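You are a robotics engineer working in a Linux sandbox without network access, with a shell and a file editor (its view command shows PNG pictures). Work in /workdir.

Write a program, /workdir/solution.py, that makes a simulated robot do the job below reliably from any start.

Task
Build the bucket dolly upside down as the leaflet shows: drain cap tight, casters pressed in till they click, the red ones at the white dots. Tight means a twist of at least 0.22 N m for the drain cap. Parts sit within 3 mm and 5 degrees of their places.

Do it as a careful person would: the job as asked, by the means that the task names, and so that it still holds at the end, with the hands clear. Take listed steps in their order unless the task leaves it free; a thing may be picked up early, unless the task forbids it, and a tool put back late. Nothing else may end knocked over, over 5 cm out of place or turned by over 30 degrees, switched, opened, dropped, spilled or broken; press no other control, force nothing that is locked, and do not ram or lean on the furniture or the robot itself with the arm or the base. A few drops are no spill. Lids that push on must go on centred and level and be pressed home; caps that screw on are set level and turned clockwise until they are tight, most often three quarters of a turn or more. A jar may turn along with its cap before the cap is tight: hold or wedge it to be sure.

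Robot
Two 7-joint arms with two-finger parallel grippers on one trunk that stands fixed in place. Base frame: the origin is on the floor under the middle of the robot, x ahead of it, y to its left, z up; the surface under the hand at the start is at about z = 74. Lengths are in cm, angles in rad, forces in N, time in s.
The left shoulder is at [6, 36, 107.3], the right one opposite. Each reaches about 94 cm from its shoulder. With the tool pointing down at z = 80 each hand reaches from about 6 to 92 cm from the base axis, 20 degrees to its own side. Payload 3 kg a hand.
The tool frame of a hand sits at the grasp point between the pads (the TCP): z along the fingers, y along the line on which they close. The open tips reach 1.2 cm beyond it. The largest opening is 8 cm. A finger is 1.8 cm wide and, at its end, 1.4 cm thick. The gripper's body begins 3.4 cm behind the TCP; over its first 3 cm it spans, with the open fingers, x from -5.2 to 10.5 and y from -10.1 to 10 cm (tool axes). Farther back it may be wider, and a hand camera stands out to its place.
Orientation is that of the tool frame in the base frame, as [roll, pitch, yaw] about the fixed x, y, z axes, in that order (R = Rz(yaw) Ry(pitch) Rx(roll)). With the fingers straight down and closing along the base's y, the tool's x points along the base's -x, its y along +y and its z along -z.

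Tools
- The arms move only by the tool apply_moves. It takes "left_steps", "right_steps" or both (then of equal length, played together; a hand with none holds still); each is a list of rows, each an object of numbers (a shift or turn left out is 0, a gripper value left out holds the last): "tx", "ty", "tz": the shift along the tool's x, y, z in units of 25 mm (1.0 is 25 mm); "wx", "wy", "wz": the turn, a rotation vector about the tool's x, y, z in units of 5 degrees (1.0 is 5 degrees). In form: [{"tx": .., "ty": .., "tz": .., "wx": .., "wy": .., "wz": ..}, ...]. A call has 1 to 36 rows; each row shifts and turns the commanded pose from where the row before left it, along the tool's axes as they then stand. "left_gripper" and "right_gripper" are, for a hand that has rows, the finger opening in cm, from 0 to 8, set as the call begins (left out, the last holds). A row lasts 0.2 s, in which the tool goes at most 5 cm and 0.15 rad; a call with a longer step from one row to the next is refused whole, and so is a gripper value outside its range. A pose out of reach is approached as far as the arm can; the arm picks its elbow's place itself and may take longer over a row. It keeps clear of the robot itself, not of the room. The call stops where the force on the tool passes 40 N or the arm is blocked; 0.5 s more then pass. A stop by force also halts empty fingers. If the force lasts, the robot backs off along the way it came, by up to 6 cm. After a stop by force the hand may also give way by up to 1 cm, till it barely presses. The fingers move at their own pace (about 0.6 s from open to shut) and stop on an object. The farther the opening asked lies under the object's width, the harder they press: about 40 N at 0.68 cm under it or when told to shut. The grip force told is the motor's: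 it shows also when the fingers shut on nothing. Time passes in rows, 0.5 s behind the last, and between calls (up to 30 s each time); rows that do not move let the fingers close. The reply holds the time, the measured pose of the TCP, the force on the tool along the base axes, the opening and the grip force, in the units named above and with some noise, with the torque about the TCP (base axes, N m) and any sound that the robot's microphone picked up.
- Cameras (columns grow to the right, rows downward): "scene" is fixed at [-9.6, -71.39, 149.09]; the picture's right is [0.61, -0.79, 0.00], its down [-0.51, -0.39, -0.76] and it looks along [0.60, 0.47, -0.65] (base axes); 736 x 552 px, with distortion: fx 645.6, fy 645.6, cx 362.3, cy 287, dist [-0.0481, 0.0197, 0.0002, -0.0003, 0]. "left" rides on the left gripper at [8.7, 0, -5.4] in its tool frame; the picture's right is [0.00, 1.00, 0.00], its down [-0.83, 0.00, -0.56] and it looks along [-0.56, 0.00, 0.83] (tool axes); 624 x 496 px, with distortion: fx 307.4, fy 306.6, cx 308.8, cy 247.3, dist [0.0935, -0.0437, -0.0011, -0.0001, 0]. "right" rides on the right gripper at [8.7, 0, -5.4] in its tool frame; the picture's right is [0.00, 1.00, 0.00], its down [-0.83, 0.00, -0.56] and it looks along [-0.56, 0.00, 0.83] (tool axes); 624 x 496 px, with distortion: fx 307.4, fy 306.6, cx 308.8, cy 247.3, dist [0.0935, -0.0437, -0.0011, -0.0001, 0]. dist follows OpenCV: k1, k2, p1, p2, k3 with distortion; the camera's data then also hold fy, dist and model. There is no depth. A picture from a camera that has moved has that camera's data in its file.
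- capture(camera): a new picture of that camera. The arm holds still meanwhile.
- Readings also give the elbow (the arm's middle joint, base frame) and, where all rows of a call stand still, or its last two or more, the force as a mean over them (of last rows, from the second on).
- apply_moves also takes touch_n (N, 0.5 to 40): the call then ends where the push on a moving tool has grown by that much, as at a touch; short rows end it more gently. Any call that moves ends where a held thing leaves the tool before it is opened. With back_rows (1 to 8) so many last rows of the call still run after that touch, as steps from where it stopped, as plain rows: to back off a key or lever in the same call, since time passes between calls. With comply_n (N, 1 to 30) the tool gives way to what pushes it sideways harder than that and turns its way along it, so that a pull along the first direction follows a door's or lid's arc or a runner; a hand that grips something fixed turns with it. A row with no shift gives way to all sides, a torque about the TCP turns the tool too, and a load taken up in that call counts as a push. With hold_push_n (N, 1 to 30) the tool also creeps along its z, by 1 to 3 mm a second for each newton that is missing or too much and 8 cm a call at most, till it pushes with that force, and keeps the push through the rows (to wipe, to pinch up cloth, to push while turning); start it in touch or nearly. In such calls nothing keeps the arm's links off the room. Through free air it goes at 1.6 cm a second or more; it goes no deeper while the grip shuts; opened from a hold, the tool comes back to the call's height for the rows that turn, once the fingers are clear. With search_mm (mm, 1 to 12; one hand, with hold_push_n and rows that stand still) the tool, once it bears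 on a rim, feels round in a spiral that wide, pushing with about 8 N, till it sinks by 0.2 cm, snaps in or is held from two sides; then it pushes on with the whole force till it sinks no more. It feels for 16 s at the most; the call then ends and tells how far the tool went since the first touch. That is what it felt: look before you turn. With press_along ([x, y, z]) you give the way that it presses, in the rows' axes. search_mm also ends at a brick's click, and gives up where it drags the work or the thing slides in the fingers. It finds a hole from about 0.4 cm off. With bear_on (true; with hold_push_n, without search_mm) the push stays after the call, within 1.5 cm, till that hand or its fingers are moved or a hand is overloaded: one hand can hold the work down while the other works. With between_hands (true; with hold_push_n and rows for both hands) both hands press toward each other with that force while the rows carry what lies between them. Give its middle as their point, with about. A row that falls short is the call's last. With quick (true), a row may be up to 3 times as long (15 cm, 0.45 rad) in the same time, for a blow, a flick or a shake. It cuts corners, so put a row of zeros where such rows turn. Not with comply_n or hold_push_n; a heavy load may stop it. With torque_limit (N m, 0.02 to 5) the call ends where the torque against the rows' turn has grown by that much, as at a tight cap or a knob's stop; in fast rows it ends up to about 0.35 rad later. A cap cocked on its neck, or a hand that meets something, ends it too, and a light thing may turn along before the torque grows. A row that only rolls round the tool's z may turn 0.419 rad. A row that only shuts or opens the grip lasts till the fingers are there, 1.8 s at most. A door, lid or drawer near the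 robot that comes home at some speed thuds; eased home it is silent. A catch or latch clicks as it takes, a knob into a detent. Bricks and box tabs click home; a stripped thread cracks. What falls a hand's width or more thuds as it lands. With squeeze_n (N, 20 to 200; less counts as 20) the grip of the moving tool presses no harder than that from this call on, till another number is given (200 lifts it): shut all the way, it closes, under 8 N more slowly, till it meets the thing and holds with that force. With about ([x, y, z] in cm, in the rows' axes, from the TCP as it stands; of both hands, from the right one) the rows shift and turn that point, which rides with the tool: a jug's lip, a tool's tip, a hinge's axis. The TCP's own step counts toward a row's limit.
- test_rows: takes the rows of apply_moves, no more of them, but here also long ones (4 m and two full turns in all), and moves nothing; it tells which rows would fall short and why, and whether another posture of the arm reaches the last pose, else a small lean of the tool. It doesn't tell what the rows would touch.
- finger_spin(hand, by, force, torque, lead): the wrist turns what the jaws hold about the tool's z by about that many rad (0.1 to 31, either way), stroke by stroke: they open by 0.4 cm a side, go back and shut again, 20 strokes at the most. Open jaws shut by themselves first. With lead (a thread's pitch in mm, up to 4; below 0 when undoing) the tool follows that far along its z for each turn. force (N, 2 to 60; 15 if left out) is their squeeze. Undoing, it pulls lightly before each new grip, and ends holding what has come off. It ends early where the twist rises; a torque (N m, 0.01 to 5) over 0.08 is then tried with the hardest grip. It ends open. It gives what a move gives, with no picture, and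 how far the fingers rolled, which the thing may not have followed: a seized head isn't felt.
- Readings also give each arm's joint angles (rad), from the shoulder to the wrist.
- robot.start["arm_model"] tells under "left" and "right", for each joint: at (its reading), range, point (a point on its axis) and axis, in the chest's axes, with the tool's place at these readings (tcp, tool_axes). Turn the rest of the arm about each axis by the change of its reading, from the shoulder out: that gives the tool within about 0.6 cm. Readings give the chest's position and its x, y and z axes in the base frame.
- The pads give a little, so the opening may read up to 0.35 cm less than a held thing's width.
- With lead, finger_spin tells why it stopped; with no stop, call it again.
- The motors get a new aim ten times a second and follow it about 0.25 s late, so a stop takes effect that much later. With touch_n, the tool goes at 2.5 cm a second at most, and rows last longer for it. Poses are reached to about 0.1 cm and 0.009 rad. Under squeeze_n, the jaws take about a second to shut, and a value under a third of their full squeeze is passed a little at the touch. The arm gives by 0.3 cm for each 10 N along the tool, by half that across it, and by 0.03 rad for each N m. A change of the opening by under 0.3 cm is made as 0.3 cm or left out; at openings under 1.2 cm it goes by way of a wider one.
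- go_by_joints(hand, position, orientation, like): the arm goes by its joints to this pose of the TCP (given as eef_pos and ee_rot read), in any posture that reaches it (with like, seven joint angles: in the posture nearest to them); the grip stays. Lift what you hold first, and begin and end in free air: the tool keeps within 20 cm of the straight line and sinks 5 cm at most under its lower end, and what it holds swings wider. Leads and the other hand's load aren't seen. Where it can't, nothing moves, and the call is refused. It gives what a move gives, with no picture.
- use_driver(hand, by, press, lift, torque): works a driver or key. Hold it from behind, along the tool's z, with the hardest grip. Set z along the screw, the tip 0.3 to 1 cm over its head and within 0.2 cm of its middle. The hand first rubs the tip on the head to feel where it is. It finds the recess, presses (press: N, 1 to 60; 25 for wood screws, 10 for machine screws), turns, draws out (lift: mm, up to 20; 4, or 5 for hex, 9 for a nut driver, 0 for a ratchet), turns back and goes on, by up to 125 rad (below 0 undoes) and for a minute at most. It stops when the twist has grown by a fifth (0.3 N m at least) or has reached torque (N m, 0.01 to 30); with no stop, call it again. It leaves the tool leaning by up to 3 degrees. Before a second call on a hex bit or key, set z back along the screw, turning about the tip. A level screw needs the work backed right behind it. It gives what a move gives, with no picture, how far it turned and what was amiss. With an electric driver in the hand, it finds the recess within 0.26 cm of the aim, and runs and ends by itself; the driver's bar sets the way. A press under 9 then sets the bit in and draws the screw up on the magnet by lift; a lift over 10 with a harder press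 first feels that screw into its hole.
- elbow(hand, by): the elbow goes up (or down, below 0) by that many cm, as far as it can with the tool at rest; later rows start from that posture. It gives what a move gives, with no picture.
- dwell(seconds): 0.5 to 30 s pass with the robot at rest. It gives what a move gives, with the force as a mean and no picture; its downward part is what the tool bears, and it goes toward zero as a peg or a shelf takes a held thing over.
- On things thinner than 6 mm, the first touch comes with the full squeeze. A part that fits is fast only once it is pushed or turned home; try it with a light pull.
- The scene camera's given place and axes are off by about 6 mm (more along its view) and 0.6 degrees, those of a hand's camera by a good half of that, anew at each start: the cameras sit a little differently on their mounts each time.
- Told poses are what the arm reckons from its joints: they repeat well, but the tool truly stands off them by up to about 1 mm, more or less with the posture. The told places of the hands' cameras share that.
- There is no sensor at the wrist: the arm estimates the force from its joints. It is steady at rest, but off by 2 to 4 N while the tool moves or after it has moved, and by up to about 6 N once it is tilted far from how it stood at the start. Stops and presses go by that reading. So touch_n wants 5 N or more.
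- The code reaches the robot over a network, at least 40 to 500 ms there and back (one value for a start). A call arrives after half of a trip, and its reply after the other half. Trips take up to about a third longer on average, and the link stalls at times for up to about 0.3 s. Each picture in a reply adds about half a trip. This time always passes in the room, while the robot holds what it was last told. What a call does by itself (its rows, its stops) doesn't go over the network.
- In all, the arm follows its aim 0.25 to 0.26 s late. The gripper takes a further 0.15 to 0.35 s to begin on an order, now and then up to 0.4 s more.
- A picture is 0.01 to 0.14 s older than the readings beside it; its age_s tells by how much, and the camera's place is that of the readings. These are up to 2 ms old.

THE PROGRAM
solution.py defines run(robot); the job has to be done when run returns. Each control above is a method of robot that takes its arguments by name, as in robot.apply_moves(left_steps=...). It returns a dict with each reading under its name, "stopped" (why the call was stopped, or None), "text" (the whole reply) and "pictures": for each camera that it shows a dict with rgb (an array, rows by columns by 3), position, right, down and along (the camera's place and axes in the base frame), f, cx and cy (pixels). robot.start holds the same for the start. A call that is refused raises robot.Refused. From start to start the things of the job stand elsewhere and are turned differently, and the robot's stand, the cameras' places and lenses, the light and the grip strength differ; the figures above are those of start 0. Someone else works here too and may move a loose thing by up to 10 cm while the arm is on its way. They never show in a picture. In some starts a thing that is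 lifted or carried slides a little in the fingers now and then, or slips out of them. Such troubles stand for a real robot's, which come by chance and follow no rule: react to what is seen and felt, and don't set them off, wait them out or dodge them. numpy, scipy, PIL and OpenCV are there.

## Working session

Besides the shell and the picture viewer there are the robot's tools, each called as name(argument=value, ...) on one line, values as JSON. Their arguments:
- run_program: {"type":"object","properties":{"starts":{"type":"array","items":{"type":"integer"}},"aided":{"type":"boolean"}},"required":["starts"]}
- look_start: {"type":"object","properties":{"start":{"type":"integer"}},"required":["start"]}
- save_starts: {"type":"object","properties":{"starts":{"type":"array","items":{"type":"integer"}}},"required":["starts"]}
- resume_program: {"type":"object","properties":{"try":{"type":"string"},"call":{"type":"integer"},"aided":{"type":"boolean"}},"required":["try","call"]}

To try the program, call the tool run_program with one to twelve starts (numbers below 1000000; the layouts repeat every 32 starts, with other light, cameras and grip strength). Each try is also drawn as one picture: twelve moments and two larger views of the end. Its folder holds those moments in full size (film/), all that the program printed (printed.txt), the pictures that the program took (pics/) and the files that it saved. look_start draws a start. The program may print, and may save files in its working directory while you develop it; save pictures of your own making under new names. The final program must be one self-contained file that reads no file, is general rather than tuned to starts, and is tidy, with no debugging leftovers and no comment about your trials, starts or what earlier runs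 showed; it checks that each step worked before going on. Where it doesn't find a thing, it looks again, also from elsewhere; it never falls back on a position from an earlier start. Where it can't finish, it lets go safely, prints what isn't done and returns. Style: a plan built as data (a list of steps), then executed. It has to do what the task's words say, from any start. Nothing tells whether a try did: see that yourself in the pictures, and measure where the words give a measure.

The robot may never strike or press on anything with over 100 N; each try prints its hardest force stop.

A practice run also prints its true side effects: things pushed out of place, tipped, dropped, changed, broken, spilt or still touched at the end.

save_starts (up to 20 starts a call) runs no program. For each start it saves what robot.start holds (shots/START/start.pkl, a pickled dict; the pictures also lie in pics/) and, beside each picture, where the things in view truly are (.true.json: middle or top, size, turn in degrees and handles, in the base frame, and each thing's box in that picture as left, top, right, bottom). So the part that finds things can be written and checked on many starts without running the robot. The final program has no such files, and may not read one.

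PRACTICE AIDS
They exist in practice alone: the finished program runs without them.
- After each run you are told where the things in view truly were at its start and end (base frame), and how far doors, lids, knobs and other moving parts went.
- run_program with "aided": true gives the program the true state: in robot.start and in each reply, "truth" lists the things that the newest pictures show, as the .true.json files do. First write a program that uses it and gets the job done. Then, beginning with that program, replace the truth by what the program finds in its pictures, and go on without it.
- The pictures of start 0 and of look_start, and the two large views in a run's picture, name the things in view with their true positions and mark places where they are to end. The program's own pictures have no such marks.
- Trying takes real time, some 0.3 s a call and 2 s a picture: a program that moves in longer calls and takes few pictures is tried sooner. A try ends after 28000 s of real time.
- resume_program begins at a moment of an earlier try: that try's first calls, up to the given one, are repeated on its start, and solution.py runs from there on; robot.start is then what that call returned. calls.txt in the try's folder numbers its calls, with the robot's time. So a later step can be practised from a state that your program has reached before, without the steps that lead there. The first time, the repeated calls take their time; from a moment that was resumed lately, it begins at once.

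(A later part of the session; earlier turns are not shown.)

```bash
cd /workdir && wc -l src/* && cat build.sh && cat src/f_planning*
```

```text
   224 src/a_geometry.py
   112 src/b_models.py
   258 src/c_vision.py
   342 src/d_search.py
   153 src/e_robot.py
   342 src/f_planning.py
   318 src/g_cell.py
   563 src/h_skills.py
  2312 total
#!/bin/bash
# ./build.sh            final program
# ./build.sh dev [statefile|-] [stop task]   with trace
cd /workdir
cat src/*.py > solution.py
if [ "$1" = dev ]; then
python3 - "$2" "$3" >> solution.py <<'P'
import sys
f=sys.argv[1]
print('RESUME =',repr(open(f,'rb').read()) if f not in('','-') else None); print('STOP =',repr(sys.argv[2]))
P
cat tmp/trace.py >> solution.py
fi
python3 -m pyflakes solution.py 2>/dev/null | head; python3 -m py_compile solution.py


# ------------------------------------------------------------------ room to move

def thinned(points, step):
    return points[np.unique(np.round(points / step), axis=0, return_index=True)[1]]


def jaw_points(points):
    """Points of the shut fingers, each with the share of the opening by which it moves along y."""
    side = np.sign(points[:, 1])
    return np.c_[points - 0.5 * side[:, None] * Y, 0.5 * side]


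FINGER_SKIN = finger_model(1.0).surface(0.45)
TIPS = jaw_points(thinned(FINGER_SKIN[FINGER_SKIN[:, 2] > -0.5], 0.3))
LINKS = jaw_points(thinned(FINGER_SKIN[FINGER_SKIN[:, 2] <= -0.5], 0.6))
HAND_SKIN = HAND.surface(1.1)
HAND_SKIN = HAND_SKIN[HAND.distance(HAND_SKIN) > -0.05]
BODY = np.vstack([HAND_SKIN[HAND_SKIN[:, 2] > -5], thinned(HAND_SKIN[HAND_SKIN[:, 2] <= -5], 2.0)])
WALL, SIDES = 104, (-74, 68)  # the hands keep before the wall, and high outside of the work's span of y


class Relief:
    """The heights of the table and of the things on it, as seen from above."""

    CELL, CORNER, SHAPE = 0.2, np.array([0, -110]), (640, 1100)
    MARGINS = (0.2, 0.45, 0.9, 1.6)

    def __init__(self, things, table):
        heights = np.full(self.SHAPE, table, np.float32)
        points = np.vstack([table * Z] + [apply(thing.T, thing.kind.skin) for thing in things])
        points = points[np.argsort(points[:, 2])]
        i, j = np.round((points[:, :2] - self.CORNER) / self.CELL).astype(int).clip(0, np.array(self.SHAPE) - 1).T
        heights[i, j] = np.maximum(points[:, 2], table)
        x, y = (self.CORNER[k] + self.CELL * np.arange(self.SHAPE[k]) for k in (0, 1))
        heights[:, (y < SIDES[0]) | (y > SIDES[1])] = table + 8
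        heights[x > WALL] = table + 100
        sizes = [2 * round(margin / self.CELL) + 1 for margin in self.MARGINS]
        self.grown = np.stack([cv2.dilate(heights, cv2.getStructuringElement(cv2.MORPH_ELLIPSE, (n, n))) for n in sizes], -1)

    def lifts(self, poses, points, openings=0.0):
        """For each pose and each margin, how far it has to rise for the points to clear everything."""
        spread = poses[:, :3, 1:2] * np.broadcast_to(openings, len(poses))[:, None, None]
        maps = np.concatenate([poses[:, :3, :3], spread, poses[:, :3, 3:]], 2)
        maps[:, :2, 4] -= self.CORNER
        maps[:, :2] /= self.CELL
        points = np.c_[points, np.zeros((len(points), 4 - points.shape[1])), np.ones(len(points))].T.astype(np.float32)
        found = [np.zeros((0, len(self.MARGINS)))]
        for i in range(0, len(poses), 500):
            x, y, z = (maps[i:i + 500, k].astype(np.float32) @ points for k in range(3))
            heights = cv2.remap(self.grown, y, x, cv2.INTER_NEAREST, borderMode=cv2.BORDER_REPLICATE)
            found.append(np.stack([(heights[..., k] - z).max(1) for k in range(len(self.MARGINS))], 1))
        return np.vstack(found)

    def lift(self, T, points, margin, opening=0.0):
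        return float(self.lifts(T[None], points, opening)[0, self.MARGINS.index(margin)])


def raised(poses, by):
    poses = np.array(poses)
    poses[..., 2, 3] += by
    return poses


# ------------------------------------------------------------------ grasps

GRASP = np.dtype([("tool", float, (4, 4)),  # in the thing's frame
                  ("width", float), ("wide", float),  # the opening on the thing, and on the way to it
                  ("cost", float),
                  ("exact", bool),  # holds the thing well enough to fit it
                  ("straight", bool)])  # steep enough to press or screw it on
FLIP = pose(R=turn(np.pi * Z))


def grasp_rows(tool, width, cost, exact, straight, plays=(0.65, 0.35)):
    """One grasp with the hand either way round, with ample and with scant play."""
    return [(tool @ flip, width, width + 2 * play, cost + 1.2 * (play < plays[0]), exact, straight)
            for flip in (pose(), FLIP) for play in plays if width + 2 * play < 8]


def pinch(skin, point, closing, lean, depth):
    """The tool's pose and opening for a grasp near a point of a rigid thing; None if it would not hold."""
    along = turn(closing * lean) @ unit(closing[2] * closing - Z if abs(closing[2]) < 0.99 else X)
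    tool = pose(point - depth * along, np.stack([np.cross(closing, along), closing, along], 1))
    x, y, z = apply(inverse(tool), skin).T
    off = np.maximum(np.abs(x) - 0.9, np.abs(z - PAD) - 0.87)  # how far outside the pads' outline
    firm, touched, passed = y[off < -0.25], y[off < 0], y[(np.abs(x) < 1.05) & (z < 1.3)]
    if len(firm) < 8 or z[np.abs(x) < 2.6].min() < -2.9:
        return None
    low, high = touched.min(), touched.max()
    if max(high - firm.max(), firm.min() - low) > 0.13 or max(passed.max() - high, low - passed.min()) > 0.16:
        return None
    contacts = [np.c_[x, z][(off < 0) & (np.abs(y - side) < 0.08)] for side in (low, high)]
    if np.any((contacts[0].min(0) - contacts[1].max(0) > 0.2 * (high - low)) | (contacts[1].min(0) - contacts[0].max(0) > 0.2 * (high - low))):
        return None
    return tool @ pose((low + high) / 2 * Y), high - low


def pinches(model, points, closings, leans, depths, cost, exact=True, steep=0.0):
    skin, rows = thinned(model.surface(0.12), 0.12), []
    for point, closing, lean, depth in itertools.product(points, closings, leans, depths):
        found = pinch(skin, np.array(point, float), unit(closing), lean, depth)
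        if found:
            rows += grasp_rows(*found, cost + 0.6 * abs(depth - depths[0]), exact, abs(lean) < steep)
    return rows


def peg_grasps(model, head, foot):
    leans = np.arange(-15, 17) * np.pi / 16
    return (pinches(model, [head * Z], [Y], leans[leans >= 0], (0.68, 0.9), 0, steep=0.01)
            + pinches(model, [foot * Z], [Y], leans[leans > 1], (0.5, 0.8), 1.0)
            + pinches(model, [model.middle], [Z], (0,), (0.5,), 2.0, False))


def ring_grasps(model, outer, inner, height, gap):
    """Soft rings are taken by their wall, with the fingertips a gap over their foot; one on its edge by its faces."""
    rows = pinches(model, [model.middle - (outer + inner) / 2 * X], [Z], (0, -0.5, 0.5), (0.3,), 1.5, False)
    pad = np.stack(np.meshgrid(np.linspace(-0.9, 0.9, 19), [0], np.linspace(-0.6, 1.15, 19)), -1).reshape(-1, 3)
    for lean in (0, 0.15, -0.15, 0.3, -0.3, 0.45, -0.45, 0.6, -0.6, 0.8, -0.8):
        R = turn(lean * Y) @ DOWN
        points = pad @ R.T
        rise = gap - points[:, 2].min()
        within = points[points[:, 2] + rise < height, 0]
        bore = np.sqrt(inner ** 2 - (np.ptp(within) / 2) ** 2)
        rows += grasp_rows(pose((-(within.min() + within.max()) / 2, (outer + bore) / 2, rise), R), outer - bore,
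                           0, abs(lean) < 0.5, False)
    return rows


def caster_grasps(model):
    """Across the axle or the wheel to fit it; anywhere else to get it out of a tight place."""
    leans = np.arange(-11, 13) * np.pi / 12
    spine = [WHEEL, WHEEL + 1.3 * X, WHEEL - 1.3 * X, (0.8, 0, 5.2), (0.5, 0, 3.8), (0, 0, 2.75), (0, 0, 1.2)]
    across = [turn(slant * Y) @ turn(tilt * Z) @ X for slant in np.arange(12) * np.pi / 12 for tilt in (0, -0.2, 0.2)]
    flat = leans[np.abs(np.abs(leans) - np.pi / 2) < 0.8]
    return (pinches(model, [WHEEL], [Y], leans, (0.2,), 0, steep=0.55) + pinches(model, [WHEEL], [X], leans, (0.45,), 0.5, steep=0.55)
            + pinches(model, spine, [Y], leans, (0.45, 1.5, 2.3), 1.5, False)
            + pinches(model, spine[:1] + spine[3:], across, flat, (0.45, 1.2), 1.5, False))


@cache
def grasps_of(kind):
    makers = {K_STRAINER: lambda: peg_grasps(STRAINER, 2.0, 0.5), K_SLEEVE: lambda: peg_grasps(SLEEVE, 2.62, 0.9),
              K_CAP: lambda: peg_grasps(CAP, 1.92, 0.9),
              K_GASKET: lambda: ring_grasps(GASKET, 2.18, 1.69, 0.8, 0.3),
              K_BUMPER: lambda: ring_grasps(BUMPER, 2.7, 1.79, 1.6, 0.75),
              K_RED: lambda: caster_grasps(RED_CASTER), K_GREY: lambda: caster_grasps(GREY_CASTER)}
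    return np.array(makers[kind](), GRASP).view(np.recarray)


# ------------------------------------------------------------------ choosing a move

HOVER = 9.0  # the hand comes in this far over a grasp
HANDLING = 5.0  # the cost of setting a thing down on the way
TURNS = np.array([pose(R=R) for R in spins(24)])
# How far over its seat a thing may be let go.
FALLS = {K_STRAINER: 0.9, K_SLEEVE: 1.1, K_CAP: 0.1, K_GASKET: 3.5, K_BUMPER: 2.5, K_RED: 1.0, K_GREY: 1.0}


@dataclass
class Berth:
    """A place for a thing: its pose in the frame of the base or a rack, or else on the table."""
    local: np.ndarray
    host: Thing = None

    @property
    def T(self):
        return self.local if self.host is None else self.host.T @ self.local


@dataclass
class Move:
    """One hand takes a thing with a grasp and sets it down in a berth; with no width, it draws the thing there."""
    cost: float
    arm: Arm
    thing: Thing
    grasp: np.ndarray  # the tool in the thing's frame
    width: float
    wide: float
    exact: bool
    straight: bool
    berth: Berth
    goal: np.ndarray  # the tool in the berth's frame


def stance_costs(arm, tools, narrow, wide, relief, fall=0.0):
    """The drawbacks of tool poses by reach and room; the fingertips may have to stop up to a fall short."""
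    costs = np.full(len(tools), np.inf)
    lean = np.arccos(np.clip(-tools[:, 2, 2], -1, 1))
    ok = np.flatnonzero((lean < 1.0) & (np.abs(tools[:, 2, 1]) < 0.7))
    cost = 1.5 * lean[ok] + 2.5 * lean[ok] ** 2 + 6 * tools[ok, 2, 1] ** 2 + arm.strain(tools[ok]) + arm.strain(raised(tools[ok], HOVER))
    ok, cost = ok[cost < np.inf], cost[cost < np.inf]
    tips = np.maximum(relief.lifts(tools[ok], TIPS, wide[ok]), relief.lifts(tools[ok], TIPS, narrow[ok]))
    short = tips[:, 0].clip(0) if fall else np.zeros(len(ok))
    cost += np.where(tips[:, 0] > fall, np.inf, 0.5 * short) if fall else np.where(tips > -0.1, (np.inf, 2, 0.6, 0.15), 0).sum(1)
    for points, gap, charges in ((LINKS, 0.2, (np.inf, 1.5, 0.4, 0.1)), (BODY, 0.3, (np.inf, 4, 1.5, 0.5))):
        ok, cost, short = (values[cost < np.inf] for values in (ok, cost, short))
        cost += np.where(relief.lifts(raised(tools[ok], short), points, wide[ok]) > -gap, charges, 0).sum(1)
    costs[ok] = cost + arm.charges(tools[ok])
    return costs


def poking(point):
    """Tool poses, plumb and leaning, in which the fingertips' lowest edge stands on a point."""
    turns = np.concatenate([spins(24) @ turn(lean * Y) @ DOWN for lean in (0, 0.25, -0.25, 0.5, -0.5, 0.65, -0.65)])
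    return np.array([pose(point - R @ (-0.9 * np.sign(round(R[2, 0], 3)), 0, 1.15), R) for R in turns])


class Planner:
    """Chooses the next move for one thing: straight to its seat, or by way of rests on the table or a rack."""

    SLANTS = np.array([0 * X, 0.2 * Y, -0.2 * Y, 0.4 * Y, -0.4 * Y, 0.25 * X, -0.25 * X])  # to let a thing tip into a rest

    def __init__(self, cell, thing, foreseen=(), ignored=()):
        self.cell, self.thing, self.kind = cell, thing, thing.kind
        self.others = [other for other in cell.things if other is not thing and other not in ignored]
        self.relief = Relief(self.others + list(foreseen), cell.table)
        self.turns = TURNS[:1] if self.kind in CASTERS else TURNS  # those that make no difference to the thing
        self.grasps = grasps_of(self.kind)
        take, tools = self.options(thing.T, self.turns)
        take += self.grasps.cost + (np.inf if self.is_covered() else 0)
        kept = self.grasps.exact | (take.min(0) < np.sort(take.min(0))[:60][-1])
        self.grasps, self.take, self.take_tools = self.grasps[kept], take[:, kept], tools[:, kept]

    def is_covered(self):
        """Whether another loose thing lies on this one."""
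        return any(other.middle[2] > self.thing.middle[2] + 0.8 and other.T[2, 2] < 0.95
                   and other.distance(self.thing.points).min() < 0.3
                   for other in self.others if other in self.cell.loose)

    def stances(self, T, local, fall=0.0):
        """For each arm, the costs of holding the thing at T with rows of tool poses, one for each grasp."""
        narrow, wide = np.tile(self.grasps.width, len(local)), np.tile(self.grasps.wide, len(local))
        tools = (T @ local).reshape(-1, 4, 4)
        return np.array([stance_costs(arm, tools, narrow, wide, self.relief, fall).reshape(len(local), -1) for arm in self.cell.arms])

    def options(self, T, turns, fall=0.0, charges=0.0, slants=SLANTS[:1]):
        """For each arm and grasp: the least cost of holding the thing at T, and the tool in the thing's frame."""
        local = np.concatenate([turns[:, None] @ self.grasps.tool @ pose(R=turn(slant)) for slant in slants])
        costs = self.stances(T, local, fall) + charges + np.repeat(8 * np.linalg.norm(slants, axis=1), len(turns))[:, None]
        return costs.min(1), local[costs.argmin(1), np.arange(len(self.grasps))]

    def swivels(self, seat):
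        """For each arm, each yaw of a caster in its socket and each grasp: the cost of turning it home and pressing it."""
        costs = self.stances(seat.T, TURNS[:, None] @ self.grasps.tool) + np.where(self.grasps.straight, 0, np.inf)
        onward = np.maximum(np.maximum.accumulate(costs[:, ::-1], 1)[:, ::-1], costs[:, :1])
        return np.minimum(np.maximum.accumulate(costs, 1), onward)

    def seat_options(self, seat):
        """A caster is pressed in the yaw of its seat; one that is set in otherwise has to be taken once more."""
        charges = np.tile(np.where(self.grasps.straight if self.kind is K_CAP else self.grasps.exact, 0, np.inf), (len(TURNS), 1))
        if self.kind in CASTERS:
            charges += 0.5 * HANDLING + (self.swivels(seat) + self.grasps.cost).min((0, 2))[:, None]
            charges[0, self.grasps.straight] = 0
        return self.options(seat.T, TURNS, FALLS[self.kind], charges)

    def laid(self, spot, R):
        """The thing's pose on the table, with its middle over a spot."""
        model = self.kind.model
        return pose((spot - R @ model.middle) * (1, 1, 0) + (self.cell.table - (model.points @ R[2]).min()) * Z, R)

    def topples(self, T):
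        return self.kind not in CASTERS and T[2, 2] < -0.1

    def settled(self, T):
        """The pose that the thing takes when it is let go in a rest: a ring falls flat, a peg from its head onto its side."""
        if self.kind in RINGS or self.topples(T):
            up = T[:3, :3] @ (Z if self.kind in RINGS else unit(ON_ITS_SIDE))
            return self.laid(apply(T, self.kind.model.middle), aligning(up, Z) @ T[:3, :3])
        return T

    def rests(self, apart):
        """Free places where the thing may be set down on the way, in each attitude that may be of use."""
        model, up, found = self.kind.model, self.thing.T[2, :3], []
        if self.kind in CASTERS:
            lying = attitudes([max(CASTER_UPS, key=up.dot)], 12)
        else:
            ups = [X + 0.7 * Z] if self.kind in RINGS else [ON_ITS_SIDE] + [X - 0.55 * Z] * int(up[2] < -0.7)
            lying = np.concatenate([UPRIGHT, attitudes(ups, 8)]) if up[2] < 0.7 else UPRIGHT
        for spot in self.cell.free_spots(self.relief, self.thing.middle, apart):
            found += [Berth(self.laid(spot, R)) for R in lying]
        for rack in [other for other in self.others if other.kind is K_CASTER_RACK and self.kind in CASTERS]:
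            berths = (Berth(pose(hole, R), rack) for hole in CASTER_HOLES for R in spins(12))
            found += [berth for berth in berths if np.linalg.norm(berth.T[:2, 3] - self.thing.middle[:2]) > apart
                      and self.relief.lift(berth.T, model.points[model.points[:, 2] > STEM + 0.2], 0.9) < 0]
        return found

    def best(self, onward, berths, goals):
        i = np.unravel_index((self.take + onward).argmin(), onward.shape)
        grasp = self.grasps[i[1]]
        return Move(self.take[i] + onward[i], self.cell.arms[i[0]], self.thing, self.take_tools[i], grasp.width, grasp.wide,
                    grasp.exact, grasp.straight, berths[i], goals[i])

    def direct(self, seat):
        onward, goals = self.seat_options(seat)
        if self.thing.berth and self.kind in CASTERS:
            onward = self.swivels(seat)[:, np.argmax((seat.T @ TURNS)[:, :3, 0] @ self.thing.T[:3, 0])]
            goals = np.broadcast_to(self.grasps.tool, goals.shape)
        return self.best(onward, np.full(onward.shape, seat), goals)

    def roundabout(self, seat, aside=0.0):
        """The first of up to four moves to the seat; with aside, it ends in a rest at least so far away."""
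        onward, goals = self.seat_options(seat)
        berths, rests = np.full(onward.shape, seat), self.rests(aside)
        if not rests or self.take.min() == np.inf:
            return self.best(onward + (np.inf if aside else 0), berths, goals)
        takes = puts = [self.options(self.settled(rest.T), self.turns) for rest in rests]
        if max(rest.T[2, :3] @ self.thing.T[2, :3] for rest in rests) < 0.99 or self.thing.T[2, 2] < 0.7 and self.kind not in CASTERS:
            puts = [self.options(raised(rest.T, 0.3), self.turns, slants=self.SLANTS[:1 if self.topples(rest.T) else None])
                    if rest.host is None else both for rest, both in zip(rests, takes)]
        rough = np.where(self.grasps.exact, 0, np.inf)
        take = np.array([costs for costs, _ in takes]) + self.grasps.cost + rough
        put = np.array([costs + self.cell.exposure(apply(rest.T, self.kind.model.middle)) + (1.5 + rough if rest.host else 0)
                        for (costs, _), rest in zip(puts, rests)])
        for _ in range(3):
            via = put + (take + onward).min((1, 2))[:, None, None] + HANDLING
            better = via.min(0) < (np.inf if aside else onward)
            for i in map(tuple, np.argwhere(better)):
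                r = via.argmin(0)[i]
                berths[i], goals[i] = rests[r], puts[r][1][i]
            onward = np.minimum(onward, via.min(0))
        return self.best(via.min(0) if aside else onward, berths, goals)

    def dragging(self):
        """The move that draws a thing which cannot be gripped toward more room, under the shut fingertips."""
        thing, ways, (low, high) = self.thing, 4.5 * around(16), np.array(self.cell.span).T
        slides = np.array([shifted(thing.T, share * way) for way in ways for share in (0.25, 0.5, 0.75, 1)])
        crowding = self.relief.lifts(slides, self.kind.model.points).clip(0, 3).reshape(len(ways), -1).mean(1)
        ends = (thing.middle + ways)[:, :2]
        crowding += 0.3 * np.linalg.norm(ends - ends.clip(low, high), axis=1) + 0.01 * np.linalg.norm(ends - (low + high) / 2, axis=1)
        points = thing.points[self.relief.lifts(np.array([pose(point) for point in thing.points]), 0 * Z[None])[:, 0] < 0]
        tops = thinned(points[points[:, 2] > points[:, 2].max(initial=0) - 0.15], 0.6)
        tops = sorted(tops, key=lambda top: np.linalg.norm(top - thing.middle))[:12] or [thing.middle]
        tools = np.concatenate([poking(top) @ pose(side * Y) for top in tops for side in (0, 0.9, -0.9)])
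        shut, moves = np.zeros(len(tools)), []
        for arm, k in itertools.product(self.cell.arms, np.argsort(crowding)[:3]):
            costs = sum(stance_costs(arm, pose(share * ways[k]) @ tools, shut, shut, self.relief) for share in (0, 0.5, 1)) / 3
            costs += np.linalg.norm((tools[:, :3, 3] + 1.15 * tools[:, :3, 2] - thing.middle)[:, :2], axis=1) / 3
            grasp = inverse(thing.T) @ tools[costs.argmin()]
            moves.append(Move(costs.min() + 8 * crowding[k], arm, thing, grasp, 0, 0, False, False, Berth(shifted(thing.T, ways[k])), grasp))
        return min(moves, key=lambda move: move.cost)
```

```bash
cd /workdir && cat src/h_skills*
```

```text
# ------------------------------------------------------------------ taking and setting down

ENTRY, BEYOND = 3.4, 0.15  # a thing comes in this far over its berth, and is aimed this far under it
SQUEEZES = {K_STRAINER: 25}
# A thing that comes down to this height over its seat has found its way in.
ENTERED = {K_STRAINER: 0.9, K_SLEEVE: 1.1, K_CAP: 1.2, K_GASKET: 2.8, K_BUMPER: 2.42, K_RED: 1.0, K_GREY: 1.0}
EMPTY = 0.25  # fingers that shut further than this hold nothing
HOPS = np.vstack([0 * Z, 0.16 * around(6), 0.33 * around(9)])  # across the fingers' closing, and along it
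LONG_HOPS = np.vstack([HOPS[:7] * (1.3, 1.3, 1), [(x, 0, 0) for x in (0.45, -0.45, 0.7, -0.7)], 0.36 * around(8)[[1, 2, 3, 5, 6, 7]] * (1.3, 1, 1),
                       [(x, y, 0) for x in (0.6, -0.6) for y in (0.2, -0.2)]])  # for a caster, which may have swung
# Spreads of a load in the tool's axes: as it was taken, slid along the pads, swung about them, and rolled between them.
FIRM, SLID = (0.08, 0.12, 0.08, 0.015, 0.015, 0.015), (0.6, 0.12, 0.8, 0.015, 0.015, 0.015)
SWUNG, ROLLED = (0.4, 0.12, 0.5, 0.02, 0.15, 0.02), (0.6, 0.15, 0.7, 0.12, 0.15, 0.12)


def marks(thing):
    """A few points of a thing, by which to judge a view of it."""
    return thing.points[::len(thing.points) // 24]


def way_out(tool):
    """The steepest direction along the pads' faces."""
    return unit(Z - tool[2, 1] * tool[:3, 1])


def yielding(tool):
    """The way in which the arm gives to a push from below, being twice as soft along the tool as across it."""
    return (Z + tool[2, 2] * tool[:3, 2]) / 2


def feel(arm, goal, step, force=7, slack=0.3):
    """Creeps to a pose. A touch ends that if it comes within the slack of the pose, or twice at one place."""
    for _ in range(3):
        before = arm.tool
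        if not arm.move(goal, step=step, touch_n=force) or arm.miss(before) < 0.3 or arm.miss(goal) < slack:
            return


def sighted(cell, move):
    """Looks at a thing from over its grasp; tells whether it lies as the move takes it to."""
    arm, thing = move.arm, move.thing
    views = cell.peer(arm, thing.T @ move.grasp, marks(thing), thing, move.wide, 1 + (thing.kind in CASTERS or thing.T[2, 2] < 0.99))
    if thing.berth:
        cell.refit(cell.base, views)
    before = thing.T
    return cell.locate(thing, views) and displacement(thing.kind, before, thing.T) < 0.4


def take(cell, move):
    arm, thing = move.arm, move.thing
    tool = thing.T @ move.grasp
    depth = Relief([thing], cell.table).lift(tool, TIPS, 1.6, move.wide) + 0.5
    entry = shifted(tool, way_out(tool) * np.clip(depth, 1.5, 4.5))
    cell.travel(arm, entry, move.wide)
    arm.settle(entry, 0.1)
    feel(arm, tool, 0.3, 8)
    if arm.miss(tool) > 0.35:
        arm.failures.append((tool, 3))
        raise Mishap(f"the fingers met something on their way to a {thing.kind.name}")
    arm.settle(tool, 0.12)
    off = (inverse(arm.tool) @ tool)[:3, 3]
    arm.grip(0, SQUEEZES.get(thing.kind, 200))
    if not (-0.45 if move.exact else -0.4 * move.width) < arm.opening - move.width < 0.3:
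        arm.failures.append((tool, 1.5))
        arm.grip(move.wide)
        raise Mishap(f"the grasp of a {thing.kind.name} failed")
    cell.things.remove(thing)
    thing.tamped = 0
    arm.load, arm.taken = thing, shifted(inverse(move.grasp), off * (thing.kind not in RINGS, 0, 1))
    arm.inside = arm.taken


def lift(arm):
    """Draws the load gently out of its place."""
    way = arm.held[:3, 2] if arm.held[2, 2] > 0.95 else Z
    arm.load.berth = None
    stopped = arm.move(shifted(arm.tool, 3 * way), step=0.4, touch_n=20)
    if stopped:
        raise Mishap(f"a {arm.load.kind.name} did not come away: {stopped}")


def regard_load(cell, arm, views, in_doubt=False):
    """Notes where a large load has slid or swung between the fingers; a small one finds its way by touch.

    A caster that is held by its axle shows little of a swing, so that is believed only once it has failed to go in.
    """
    kind, others = arm.load.kind, screens(cell.things, arm.held[:3, 3])
    if kind in ROUND:
        return

    def account(kind, inside, spread):
        found = refine(kind, arm.tool @ inside, views, spread, others, arm.tool[:3, :3])
        return found.rating, inverse(arm.tool) @ found.T

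    if kind in CASTERS and abs(arm.inside[1, 1]) < 0.9:
        rating, inside = account(kind, arm.inside, ROLLED)
    else:
        kind = HEAD_ON.get(kind, kind)
        swung = account(kind, arm.inside, SWUNG)
        moved = shifted(arm.taken, apply(swung[1], kind.anchor) - apply(arm.taken, kind.anchor))
        accounts = [(account(kind, arm.taken, FIRM)[0], arm.taken), account(kind, arm.taken, SLID), account(kind, moved, FIRM), swung]
        favours = (0.04, 0.02, 0.02, 0) if in_doubt else (0.3, 0.22, 0.22, 0)
        rating, inside = accounts[np.argmax([rating + favour for (rating, _), favour in zip(accounts, favours)])]
    if rating > DOUBTFUL:
        arm.inside = inside


def aim(cell, move, in_doubt):
    """Looks at the berth and the load from over the berth; gives the tool's pose with the load in place."""
    arm, berth = move.arm, move.berth
    wanted = move.goal @ inverse(move.grasp)
    if berth.host:
        views = cell.peer(arm, plumbed(berth.T @ wanted @ inverse(arm.inside)), berth.T[:3, 3] + 3 * Z + 1.7 * around(12))
        regard_load(cell, arm, views, in_doubt)
        cell.refit(berth.host, views)
    return berth.T @ wanted @ inverse(arm.inside)


def lower(arm, goal, entered):
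    """Lowers the load till it is under a height; while it stands on a rim, it hops a little to each side."""
    closing, caster = unit(goal[:3, 1] * (1, 1, 0)), arm.load.kind in CASTERS
    for hop in (LONG_HOPS if caster else HOPS) @ np.array([np.cross(closing, Z), closing, Z]):
        if hop.any():
            top = raised(arm.tool, 0.6)
            arm.move(top, shifted(goal, hop + (top - goal)[2, 3] * Z), step=0.3)
        feel(arm, shifted(goal, hop), 0.15, slack=entered - goal[2, 3])
        if arm.opening < EMPTY:
            raise Mishap(f"a {arm.load.kind.name} slipped out of the fingers")
        if arm.tool[2, 3] < entered:
            return True
        if caster and abs((arm.tool - goal)[2, 3] - BEYOND - STEM) > 0.45:  # the stem stands on something else than the rim
            break
    return False


def in_hole(cell, arm, berth):
    """Whether the held caster's stem went down its hole and not beside it."""
    regard_load(cell, arm, [arm.look()])
    return np.linalg.norm((arm.held - berth.T)[:3, 3] * (1, 1, 0.7)) < 1.0


def enter(cell, move):
    """Carries the load to its berth and lowers it till it stands there."""
    arm, kind, berth = move.arm, move.thing.kind, move.berth
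    beyond, slack = (BEYOND, ENTERED[kind]) if berth.host else (0.6, 2.0)
    lift(arm)
    for in_doubt in (False, True) + (False,) * (kind in CASTERS):
        goal = aim(cell, move, in_doubt)
        cell.travel(arm, raised(goal, ENTRY))
        arm.settle(raised(goal, ENTRY))
        if lower(arm, raised(goal, -beyond), (berth.T @ move.goal if kind in RINGS else goal)[2, 3] + slack):
            if kind not in CASTERS or not berth.host or in_hole(cell, arm, berth):
                return
        arm.move(raised(arm.tool, 2.5), step=0.5)
    arm.failures.append((goal, 3))
    raise Mishap(f"a {kind.name} does not go into its place")


def ease(arm):
    """Takes the push off the tool."""
    for _ in range(4):
        if arm.force[2] < 4:
            break
        arm.move(shifted(arm.tool, 0.04 * arm.force[2] * yielding(arm.tool)), step=0.3)


def clings(arm, thing):
    """Whether a thing that should have fallen is still seen up at the fingers."""
    return refine(thing.kind, thing.T, [arm.look()], (0.3, 0.3, 0.15, 0.05, 0.05, 0.1)).rating > CONFIRMED / 2


def let_go(cell, arm, opening, falls=False):
    thing, thing.T = arm.load, arm.held
    cell.things.append(thing)
    arm.load = None
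    arm.grip(opening)
    for _ in range(6):
        if not (falls and clings(arm, thing)):
            break
        arm.move(raised(arm.tool, 0.3), arm.tool, arm.tool)
    arm.move(shifted(arm.tool, 3.5 * way_out(arm.tool)), step=0.8)


def set_down(cell, move):
    """Takes the load to a rest on the way."""
    enter(cell, move)
    ease(move.arm)
    let_go(cell, move.arm, move.wide)
    thing = move.thing
    thing.T = despun(thing.kind, move.berth.T, thing.T)
    cell.locate(thing, cell.peer(move.arm, move.berth.T @ move.goal, marks(thing), thing))


def draw_out(cell, move):
    """Draws a thing over the table under the shut fingertips; it is looked for anew afterwards."""
    arm, thing = move.arm, move.thing
    tool, way = thing.T @ move.grasp, (move.berth.T - thing.T)[:3, 3]
    cell.travel(arm, raised(tool, ENTRY), 0)
    arm.settle(raised(tool, ENTRY), 0.1)
    feel(arm, raised(tool, -0.4), 0.1, 6, 0.7)
    arm.failures.append((tool, 2))
    cell.lose(thing)
    pressed = raised(arm.tool, -0.2)
    arm.move(pressed, shifted(pressed, way), step=0.25, touch_n=22)
    arm.move(raised(arm.tool, ENTRY), step=0.5)


def make_safe(cell):
    """Empties the hands: a load goes onto the nearest free place, and one that is gone is noted as lost."""
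    if any(arm.load for arm in cell.arms):
        cell.call("dwell", seconds=1.5)
    for arm in cell.arms:
        if arm.load and arm.opening < EMPTY:
            arm.load.T, arm.load.berth = arm.held, None
            cell.lost.append(arm.load)
            arm.load = None
        elif arm.load and arm.load.berth:
            ease(arm)
            let_go(cell, arm, arm.opening + 1.3)
        elif arm.load:
            put_away(cell, arm)


def put_away(cell, arm):
    relief, opening = Relief(cell.things, cell.table), arm.opening
    reach = apply(pose(R=arm.tool[:3, :3]) @ arm.inside, arm.load.kind.model.points)
    drop = max(-reach[:, 2].min(), relief.lift(pose(R=arm.tool[:3, :3]), TIPS, 0.2, opening + 1.3) - cell.table + 0.2)
    tools = np.array([pose(spot + drop * Z, R @ arm.tool[:3, :3]) for spot in cell.free_spots(relief, np.zeros(3), 0) for R in spins(8)])
    widths = np.full(len(tools), opening)
    costs = stance_costs(arm, tools, widths, widths + 1.3, relief, 3.0) + 0.03 * np.linalg.norm((tools - arm.tool)[:, :3, 3], axis=1)
    goal = tools[costs.argmin()]
    try:
        cell.travel(arm, raised(goal, ENTRY))
    except Mishap:
        goal = raised(arm.tool, goal[2, 3] - arm.tool[2, 3])
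    feel(arm, raised(goal, -1), 0.2)
    let_go(cell, arm, opening + 1.3)


# ------------------------------------------------------------------ mounting

TAMPING = {K_GASKET: 3.5, K_BUMPER: 3.8}  # the opening at which the fingertips meet a ring's wall
TIGHT = 0.22  # N m


def on_seat(thing, seat):
    """Whether a thing stands in a seat or hangs around it, so that it only has to go down."""
    off, upright = (1.3, 0.7) if thing.kind in RINGS else (0.45, 0.96)
    return np.linalg.norm((thing.T - seat.T)[:2, 3]) < off and thing.T[2, 2] > upright


def seated(cell, arm, thing, seat):
    """Looks whether a thing lies level in its seat, in doubt from more sides; notes where it is."""
    kind = thing.kind
    thing.berth = Berth(inverse(cell.base.T) @ stood(thing.T, seat.T[:3, 3]), cell.base)
    thing.T = thing.berth.T
    views = cell.peer(arm, plumbed(raised(arm.tool, -3)), marks(thing), thing)
    for more, least in ((0, CONFIRMED), (2, DOUBTFUL)):
        views += cell.circle(thing.middle, 18, more, thing, [arm]) if more else []
        cell.refit(cell.base, views)
        others = screens(cell.others(thing), thing.middle)
        found = max((refine(kind, raised(thing.T, height), views, (0.3, 0.3, 0.4, 0.15, 0.15, 0.2), others) for height in (0, 1.4)),
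                    key=lambda found: found.rating)
        if found.rating > least and np.linalg.norm(found.middle - thing.middle) < 0.4 and found.T[2, 2] > 0.99:
            return True
    thing.T, thing.berth = despun(kind, found.T, thing.T), None
    if found.rating < CONFIRMED:
        cell.lose(thing)
    return False


def tamp(cell, thing, seat):
    """Presses a thing that hangs in its seat down with the fingertips, one on its high side; tells whether it is home."""
    tools = poking(seat.T[:3, 3] + (thing.kind.model.points[:, 2].max() + 0.15) * Z)
    relief, openings = Relief(cell.others(thing), cell.table), np.full(len(tools), TAMPING.get(thing.kind, 0))
    costs = np.array([stance_costs(arm, tools, openings, openings, relief, 3.0) + 0.02 * arm.miss(seat.T) for arm in cell.arms])
    costs -= 3 * (tools[:, :3, 1] @ unit(thing.T[:3, 2] * (1, 1, 0))) ** 2
    side, best = np.unravel_index(costs.argmin(), costs.shape)
    arm, goal = cell.arms[side], tools[best]
    if costs.min() == np.inf:
        raise Mishap(f"there is no way to press the {thing.kind.name} down")
    thing.tamped += 1
    cell.travel(arm, raised(goal, ENTRY + 0.5), openings[0])
    arm.settle(raised(goal, ENTRY + 0.5))
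    feel(arm, raised(goal, -0.5), 0.15, 22, 0.7)
    arm.move(raised(arm.tool, ENTRY), step=0.8)
    arm.failures.append((goal, 2))
    return seated(cell, arm, thing, seat)


def drop_in(cell, move):
    """Mounts a thing that only has to lie in or around its seat."""
    arm, thing = move.arm, move.thing
    enter(cell, move)
    arm.move(raised(arm.tool, 0.1))
    if thing.kind in RINGS:
        let_go(cell, arm, max(1.25, move.width + 0.45), falls=True)
    else:
        let_go(cell, arm, move.wide)
    return seated(cell, arm, thing, move.berth)


def free_turn(arm, way):
    """How far the wrist can roll the tool about its z, this way round, in rad."""
    angles = np.arange(1, 60) * 0.1
    strains = arm.strain(np.array([arm.tool @ pose(R=R) for R in turn(way * angles[:, None] * Z)]))
    return 0.1 * np.argmax(np.r_[strains, np.inf] > arm.strain(arm.tool) + 1)


def run_down(arm):
    """One stroke clockwise; tells whether a rising torque ended it."""
    rows = [{"wz": 1.0}] * min(36, int(np.degrees(free_turn(arm, 1) - 0.5) / 5))
    return bool(arm.play(rows, hold_push_n=20, torque_limit=0.35))


def tighten(arm):
    """Turns on in small steps under a firm push; tells whether the twist came up to well over what is asked."""
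    for _ in range(4):
        if arm.force[2] < 21:
            arm.move(raised(arm.tool, -0.04 * (25 - arm.force[2])), step=0.3)
    torques = [arm.torque]
    while len(torques) < 8 and torques[-1] - min(torques) < TIGHT + 0.26:
        arm.play([{"wz": 0.3}, {}])
        torques.append(arm.torque)
    arm.play([{"wz": -0.2}, {}])
    return max(torques[-2:]) - arm.torque > TIGHT + 0.11


def regrip(arm, opening):
    """Takes the cap anew, with the wrist wound back."""
    ease(arm)
    here = arm.tool
    arm.grip(opening)
    back = min(free_turn(arm, -1), 3.7)
    arm.play([{"wz": -np.degrees(back) / 5 / 10}] * 10 + [{}] * 2)
    arm.settle(pose(here[:3, 3], here[:3, :3] @ turn(-back * Z)), 0.1)
    arm.grip(0)


def screw_on(cell, move):
    """Sets the cap on and turns it till it is tight; the push on it keeps the base from turning along."""
    arm, thing = move.arm, move.thing
    if not thing.berth:
        enter(cell, move)
    thing.berth = Berth(inverse(cell.base.T) @ arm.held, cell.base)
    tight = False
    for _ in range(12):
        if free_turn(arm, 1) < 2.0:
            regrip(arm, move.wide)
        tight = run_down(arm) and tighten(arm)
        if tight:
            break
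    ease(arm)
    let_go(cell, arm, move.wide)
    return seated(cell, arm, thing, move.berth) and tight


def swivel(cell, arm, seat):
    """Turns a caster about its stem into the yaw of its seat, the way round that the arm has room for."""
    foot, off = np.r_[seat.T[:2, 3], arm.held[2, 3] + 0.15], seat.T[:3, :3].T @ arm.held[:3, 0]
    relief, openings, ways = Relief(cell.things, cell.table), np.full(24, arm.opening), []
    for angle in np.arctan2(off[1], off[0]) % (2 * np.pi) - np.array([0, 2 * np.pi]):
        way = np.array([pose(foot, R @ seat.T[:3, :3]) for R in turn(np.linspace(angle, 0, 24)[:, None] * Z)]) @ inverse(arm.inside)
        cost = stance_costs(arm, way, openings, openings, relief).clip(0, 20).mean() + 0.5 * abs(angle)
        ways.append((cost, way[::-1][::max(1, int(2 / (abs(angle) + 0.1)))][::-1]))
    arm.move(*min(ways, key=lambda way: way[0])[1], step=1.0, touch_n=15)
    feel(arm, seat.T @ inverse(arm.inside), 0.1)


def press_in(cell, move):
    """Sets a caster in, turns it as the leaflet shows and presses it till it clicks."""
    arm, thing, seat, clicks = move.arm, move.thing, move.berth, cell.clicks
    if thing.berth:
        swivel(cell, arm, seat)
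    else:
        enter(cell, move)
    thing.berth = Berth(inverse(cell.base.T) @ stood(arm.held, seat.T[:3, 3] + 0.25 * Z), cell.base)
    if not move.straight or angle_between(arm.held[:3, 0] * (1, 1, 0), seat.T[:3, 0]) > 0.2:
        ease(arm)
        let_go(cell, arm, move.wide)
        return False
    for step in (0.05,) * 9 + (0.25,):
        if cell.clicks > clicks or arm.move(shifted(arm.tool, -5 * step * yielding(arm.tool)), step=step):
            break
    ease(arm)
    let_go(cell, arm, move.wide)
    if cell.clicks == clicks:
        arm.failures.append((thing.T @ move.grasp, np.inf))
        raise Mishap(f"a {thing.kind.name} did not click")
    thing.berth = seat
    return True


# ------------------------------------------------------------------ the job

@dataclass
class Step:
    task: str
    kind: Kind
    seat: np.ndarray  # in the base's frame
    mount: object  # given the cell and a move whose thing is in the hand, it tells whether that is home


TRAILING = turn(-np.pi / 2 * Z)  # the way the leaflet shows the casters turned
PLAN = [
    Step("strainer into the drain", K_STRAINER, pose(3.95 * Z), drop_in),
    Step("gasket over the drain", K_GASKET, pose(PLATE * Z), drop_in),
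    Step("drain cap screwed tight", K_CAP, pose(4.25 * Z), screw_on),
    *(Step(f"bumper over socket {k + 1}", K_BUMPER, pose(SOCKETS[k] + PLATE * Z), drop_in) for k in range(5)),
    *(Step(f"sleeve into socket {k + 1}", K_SLEEVE, pose(SOCKETS[k] + 3.95 * Z), drop_in) for k in range(5)),
    *(Step(f"red caster into socket {k + 1}", K_RED, pose(SOCKETS[k] + 4.55 * Z, TRAILING), press_in) for k in BRAKED),
    *(Step(f"grey caster into socket {k + 1}", K_GREY, pose(SOCKETS[k] + 4.55 * Z, TRAILING), press_in)
      for k in range(5) if k not in BRAKED),
]
TRIES = 18  # moves and mishaps that one step may take


def get_bearings(cell):
    """Finds the base, tunes the cameras on it and finds everything else."""
    views = cell.survey()
    cell.things, cell.base = [], cell.find_floor(K_BASE, views)
    if not cell.base:
        raise Mishap("the base is not to be seen")
    cell.things = [thing for thing in (cell.base, cell.find_leaflet(views)) if thing]
    for arm in cell.arms:
        for distance in (30, 22):
            views += cell.circle(cell.base.T[:3, 3] + PLATE * Z, distance, 3, cell.base, [arm], 9)
        own = [view for view in views if view.hand == arm.side and view.shows(cell.base.points).mean() > 0.4]
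        poses = [refine(K_BASE, cell.base.T, [view], (0.5, 0.5, 0.01, 1e-4, 1e-4, 0.02)).T for view in own]
        cell.base.T, arm.correction = calibrate(BASE, poses, own, arm.correction)
        for view in views:
            if view.hand == arm.side:
                view.correct(arm.correction)
        if min(support(BASE, cell.base.T, [view]) for view in own) < CONFIRMED:
            raise Mishap("the base did not stay where it was")
        arm.offset = arm.offset @ finger_offset(own)
    cell.things = [thing for thing in (cell.base, cell.find_leaflet(views)) if thing]
    for kind in (K_CASTER_RACK, K_SLEEVE_RACK):
        cell.things += filter(None, [cell.find_floor(kind, views[:8])])
    if len(cell.things) < 4:
        raise Mishap("a rack or the leaflet is not to be seen")
    for kind in STOCK:
        cell.take_stock(kind, views[:8] + views[8::3], False)
    cell.seek()
    cell.note_span()
    return True


def cheapest(moves):
    return min((move for move in moves if move.cost < np.inf), key=lambda move: move.cost, default=None)


def move_aside(cell, thing):
    return cheapest([Planner(cell, thing).roundabout(next_seat(cell, thing.kind), 10)])


def is_slotted(cell, thing):
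    """Whether a thing stands in a hole of the base or a rack."""
    return thing.berth or thing.T[2, 2] > 0.95 and thing.T[2, 3] < floor_heights(thing.T[None, :3, 3], cell.things, cell.table)[0] - 0.5


def choose(cell, kind, seat):
    """The next move toward getting a thing of this kind into a seat; whatever lies on the seat comes first."""
    things = [thing for thing in cell.loose if np.linalg.norm((thing.middle - seat.T[:3, 3])[:2]) < 5 and thing.middle[2] > cell.table + PLATE]
    if any(thing.kind is not kind for thing in things):
        return cheapest(filter(None, (move_aside(cell, thing) for thing in things))) or cheapest([Planner(cell, things[0]).dragging()])
    planners = [Planner(cell, thing) for thing in things or cell.loose if thing.kind is kind]
    move = cheapest(planner.direct(seat) for planner in planners)
    if not move or move.cost > HANDLING * (1 + (kind in CASTERS)) and not move.thing.berth:
        move = cheapest(planner.roundabout(seat, 10 * bool(planner.thing.berth)) for planner in planners)
    for thing in [] if move else [planner.thing for planner in planners]:
        near = sorted((other for other in cell.loose if other is not thing), key=lambda other: np.linalg.norm(other.middle - thing.middle))
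        near = [other for other in near if np.linalg.norm([thing.middle, seat.T[:3, 3]] - other.middle, axis=1).min() < 14]
        if not move and near and Planner(cell, thing, ignored=near).roundabout(seat).cost < np.inf:
            move = next(filter(None, (move_aside(cell, other) for other in near)), None)
    return move or cheapest(planner.dragging() for planner in planners if not is_slotted(cell, planner.thing))


def next_seat(cell, kind):
    done = sum(thing.home and thing.kind is kind for thing in cell.things)
    return Berth([step.seat for step in PLAN if step.kind is kind][done], cell.base)


def lay_out(cell):
    """Moves a thing that the mounted parts would shut in to a free place; tells whether there is none such."""
    if cell.lost:
        cell.seek()
    foreseen = [Thing(step.kind, cell.base.T @ step.seat) for step in PLAN]
    for thing in cell.loose:
        earlier = foreseen[:max(i for i, step in enumerate(PLAN) if step.kind is thing.kind)]
        now = Planner(cell, thing)
        later = Planner(cell, thing, [other for other in earlier if other.kind is not thing.kind or thing.kind is K_GREY])
        if later.take.min() > now.take.min() + HANDLING:
            move = now.roundabout(next_seat(cell, thing.kind), 6)
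            if move.cost < np.inf:
                if sighted(cell, move):
                    take(cell, move)
                    set_down(cell, move)
                return False
    return True


def carry_out(cell, step):
    """Makes one move toward the end of a step; tells whether that is reached."""
    for _ in range(2):
        if cell.lost or not any(thing.kind is step.kind for thing in cell.loose):
            cell.seek()
    things, seat = [thing for thing in cell.loose if thing.kind is step.kind], Berth(step.seat, cell.base)
    if not things:
        raise Impasse(f"no {step.kind.name} is to be seen")
    for thing in things:
        if on_seat(thing, seat):
            thing.berth = Berth(inverse(cell.base.T) @ thing.T, cell.base)
            if thing.kind in ROUND and (thing.tamped < 3 or not choose(cell, step.kind, seat)):
                thing.home = tamp(cell, thing, seat)
                return thing.home
    move = choose(cell, step.kind, seat)
    if not move:
        cell.lose(things[0])
        raise Mishap(f"there is no way to take a {step.kind.name}")
    if not sighted(cell, move):
        return False
    if not move.width:
        draw_out(cell, move)
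        return False
    take(cell, move)
    if move.berth is not seat:
        set_down(cell, move)
        return False
    move.thing.home = step.mount(cell, move)
    return move.thing.home


def persist(cell, tries, action, *arguments):
    """Repeats an action, with empty hands each time, till it tells of success; tells whether it did."""
    for _ in range(tries):
        try:
            make_safe(cell)
            if action(cell, *arguments):
                return True
        except (Mishap, ValueError) as mishap:  # the latter comes from a fit that has nothing to go by
            print(f"Mishap: {mishap}.")
            if isinstance(mishap, Impasse):
                break
    return False


def withdraw(cell):
    for arm in cell.arms:
        cell.park(arm)
    return True


def run(robot):
    cell, undone = Cell(robot), list(PLAN)
    if persist(cell, 3, get_bearings):
        persist(cell, TRIES, lay_out)
        while undone and persist(cell, TRIES, carry_out, undone[0]):
            undone.pop(0)
    persist(cell, 3, withdraw)
    print("Not done: " + "; ".join(step.task for step in undone) if undone else "The dolly is built.")
```

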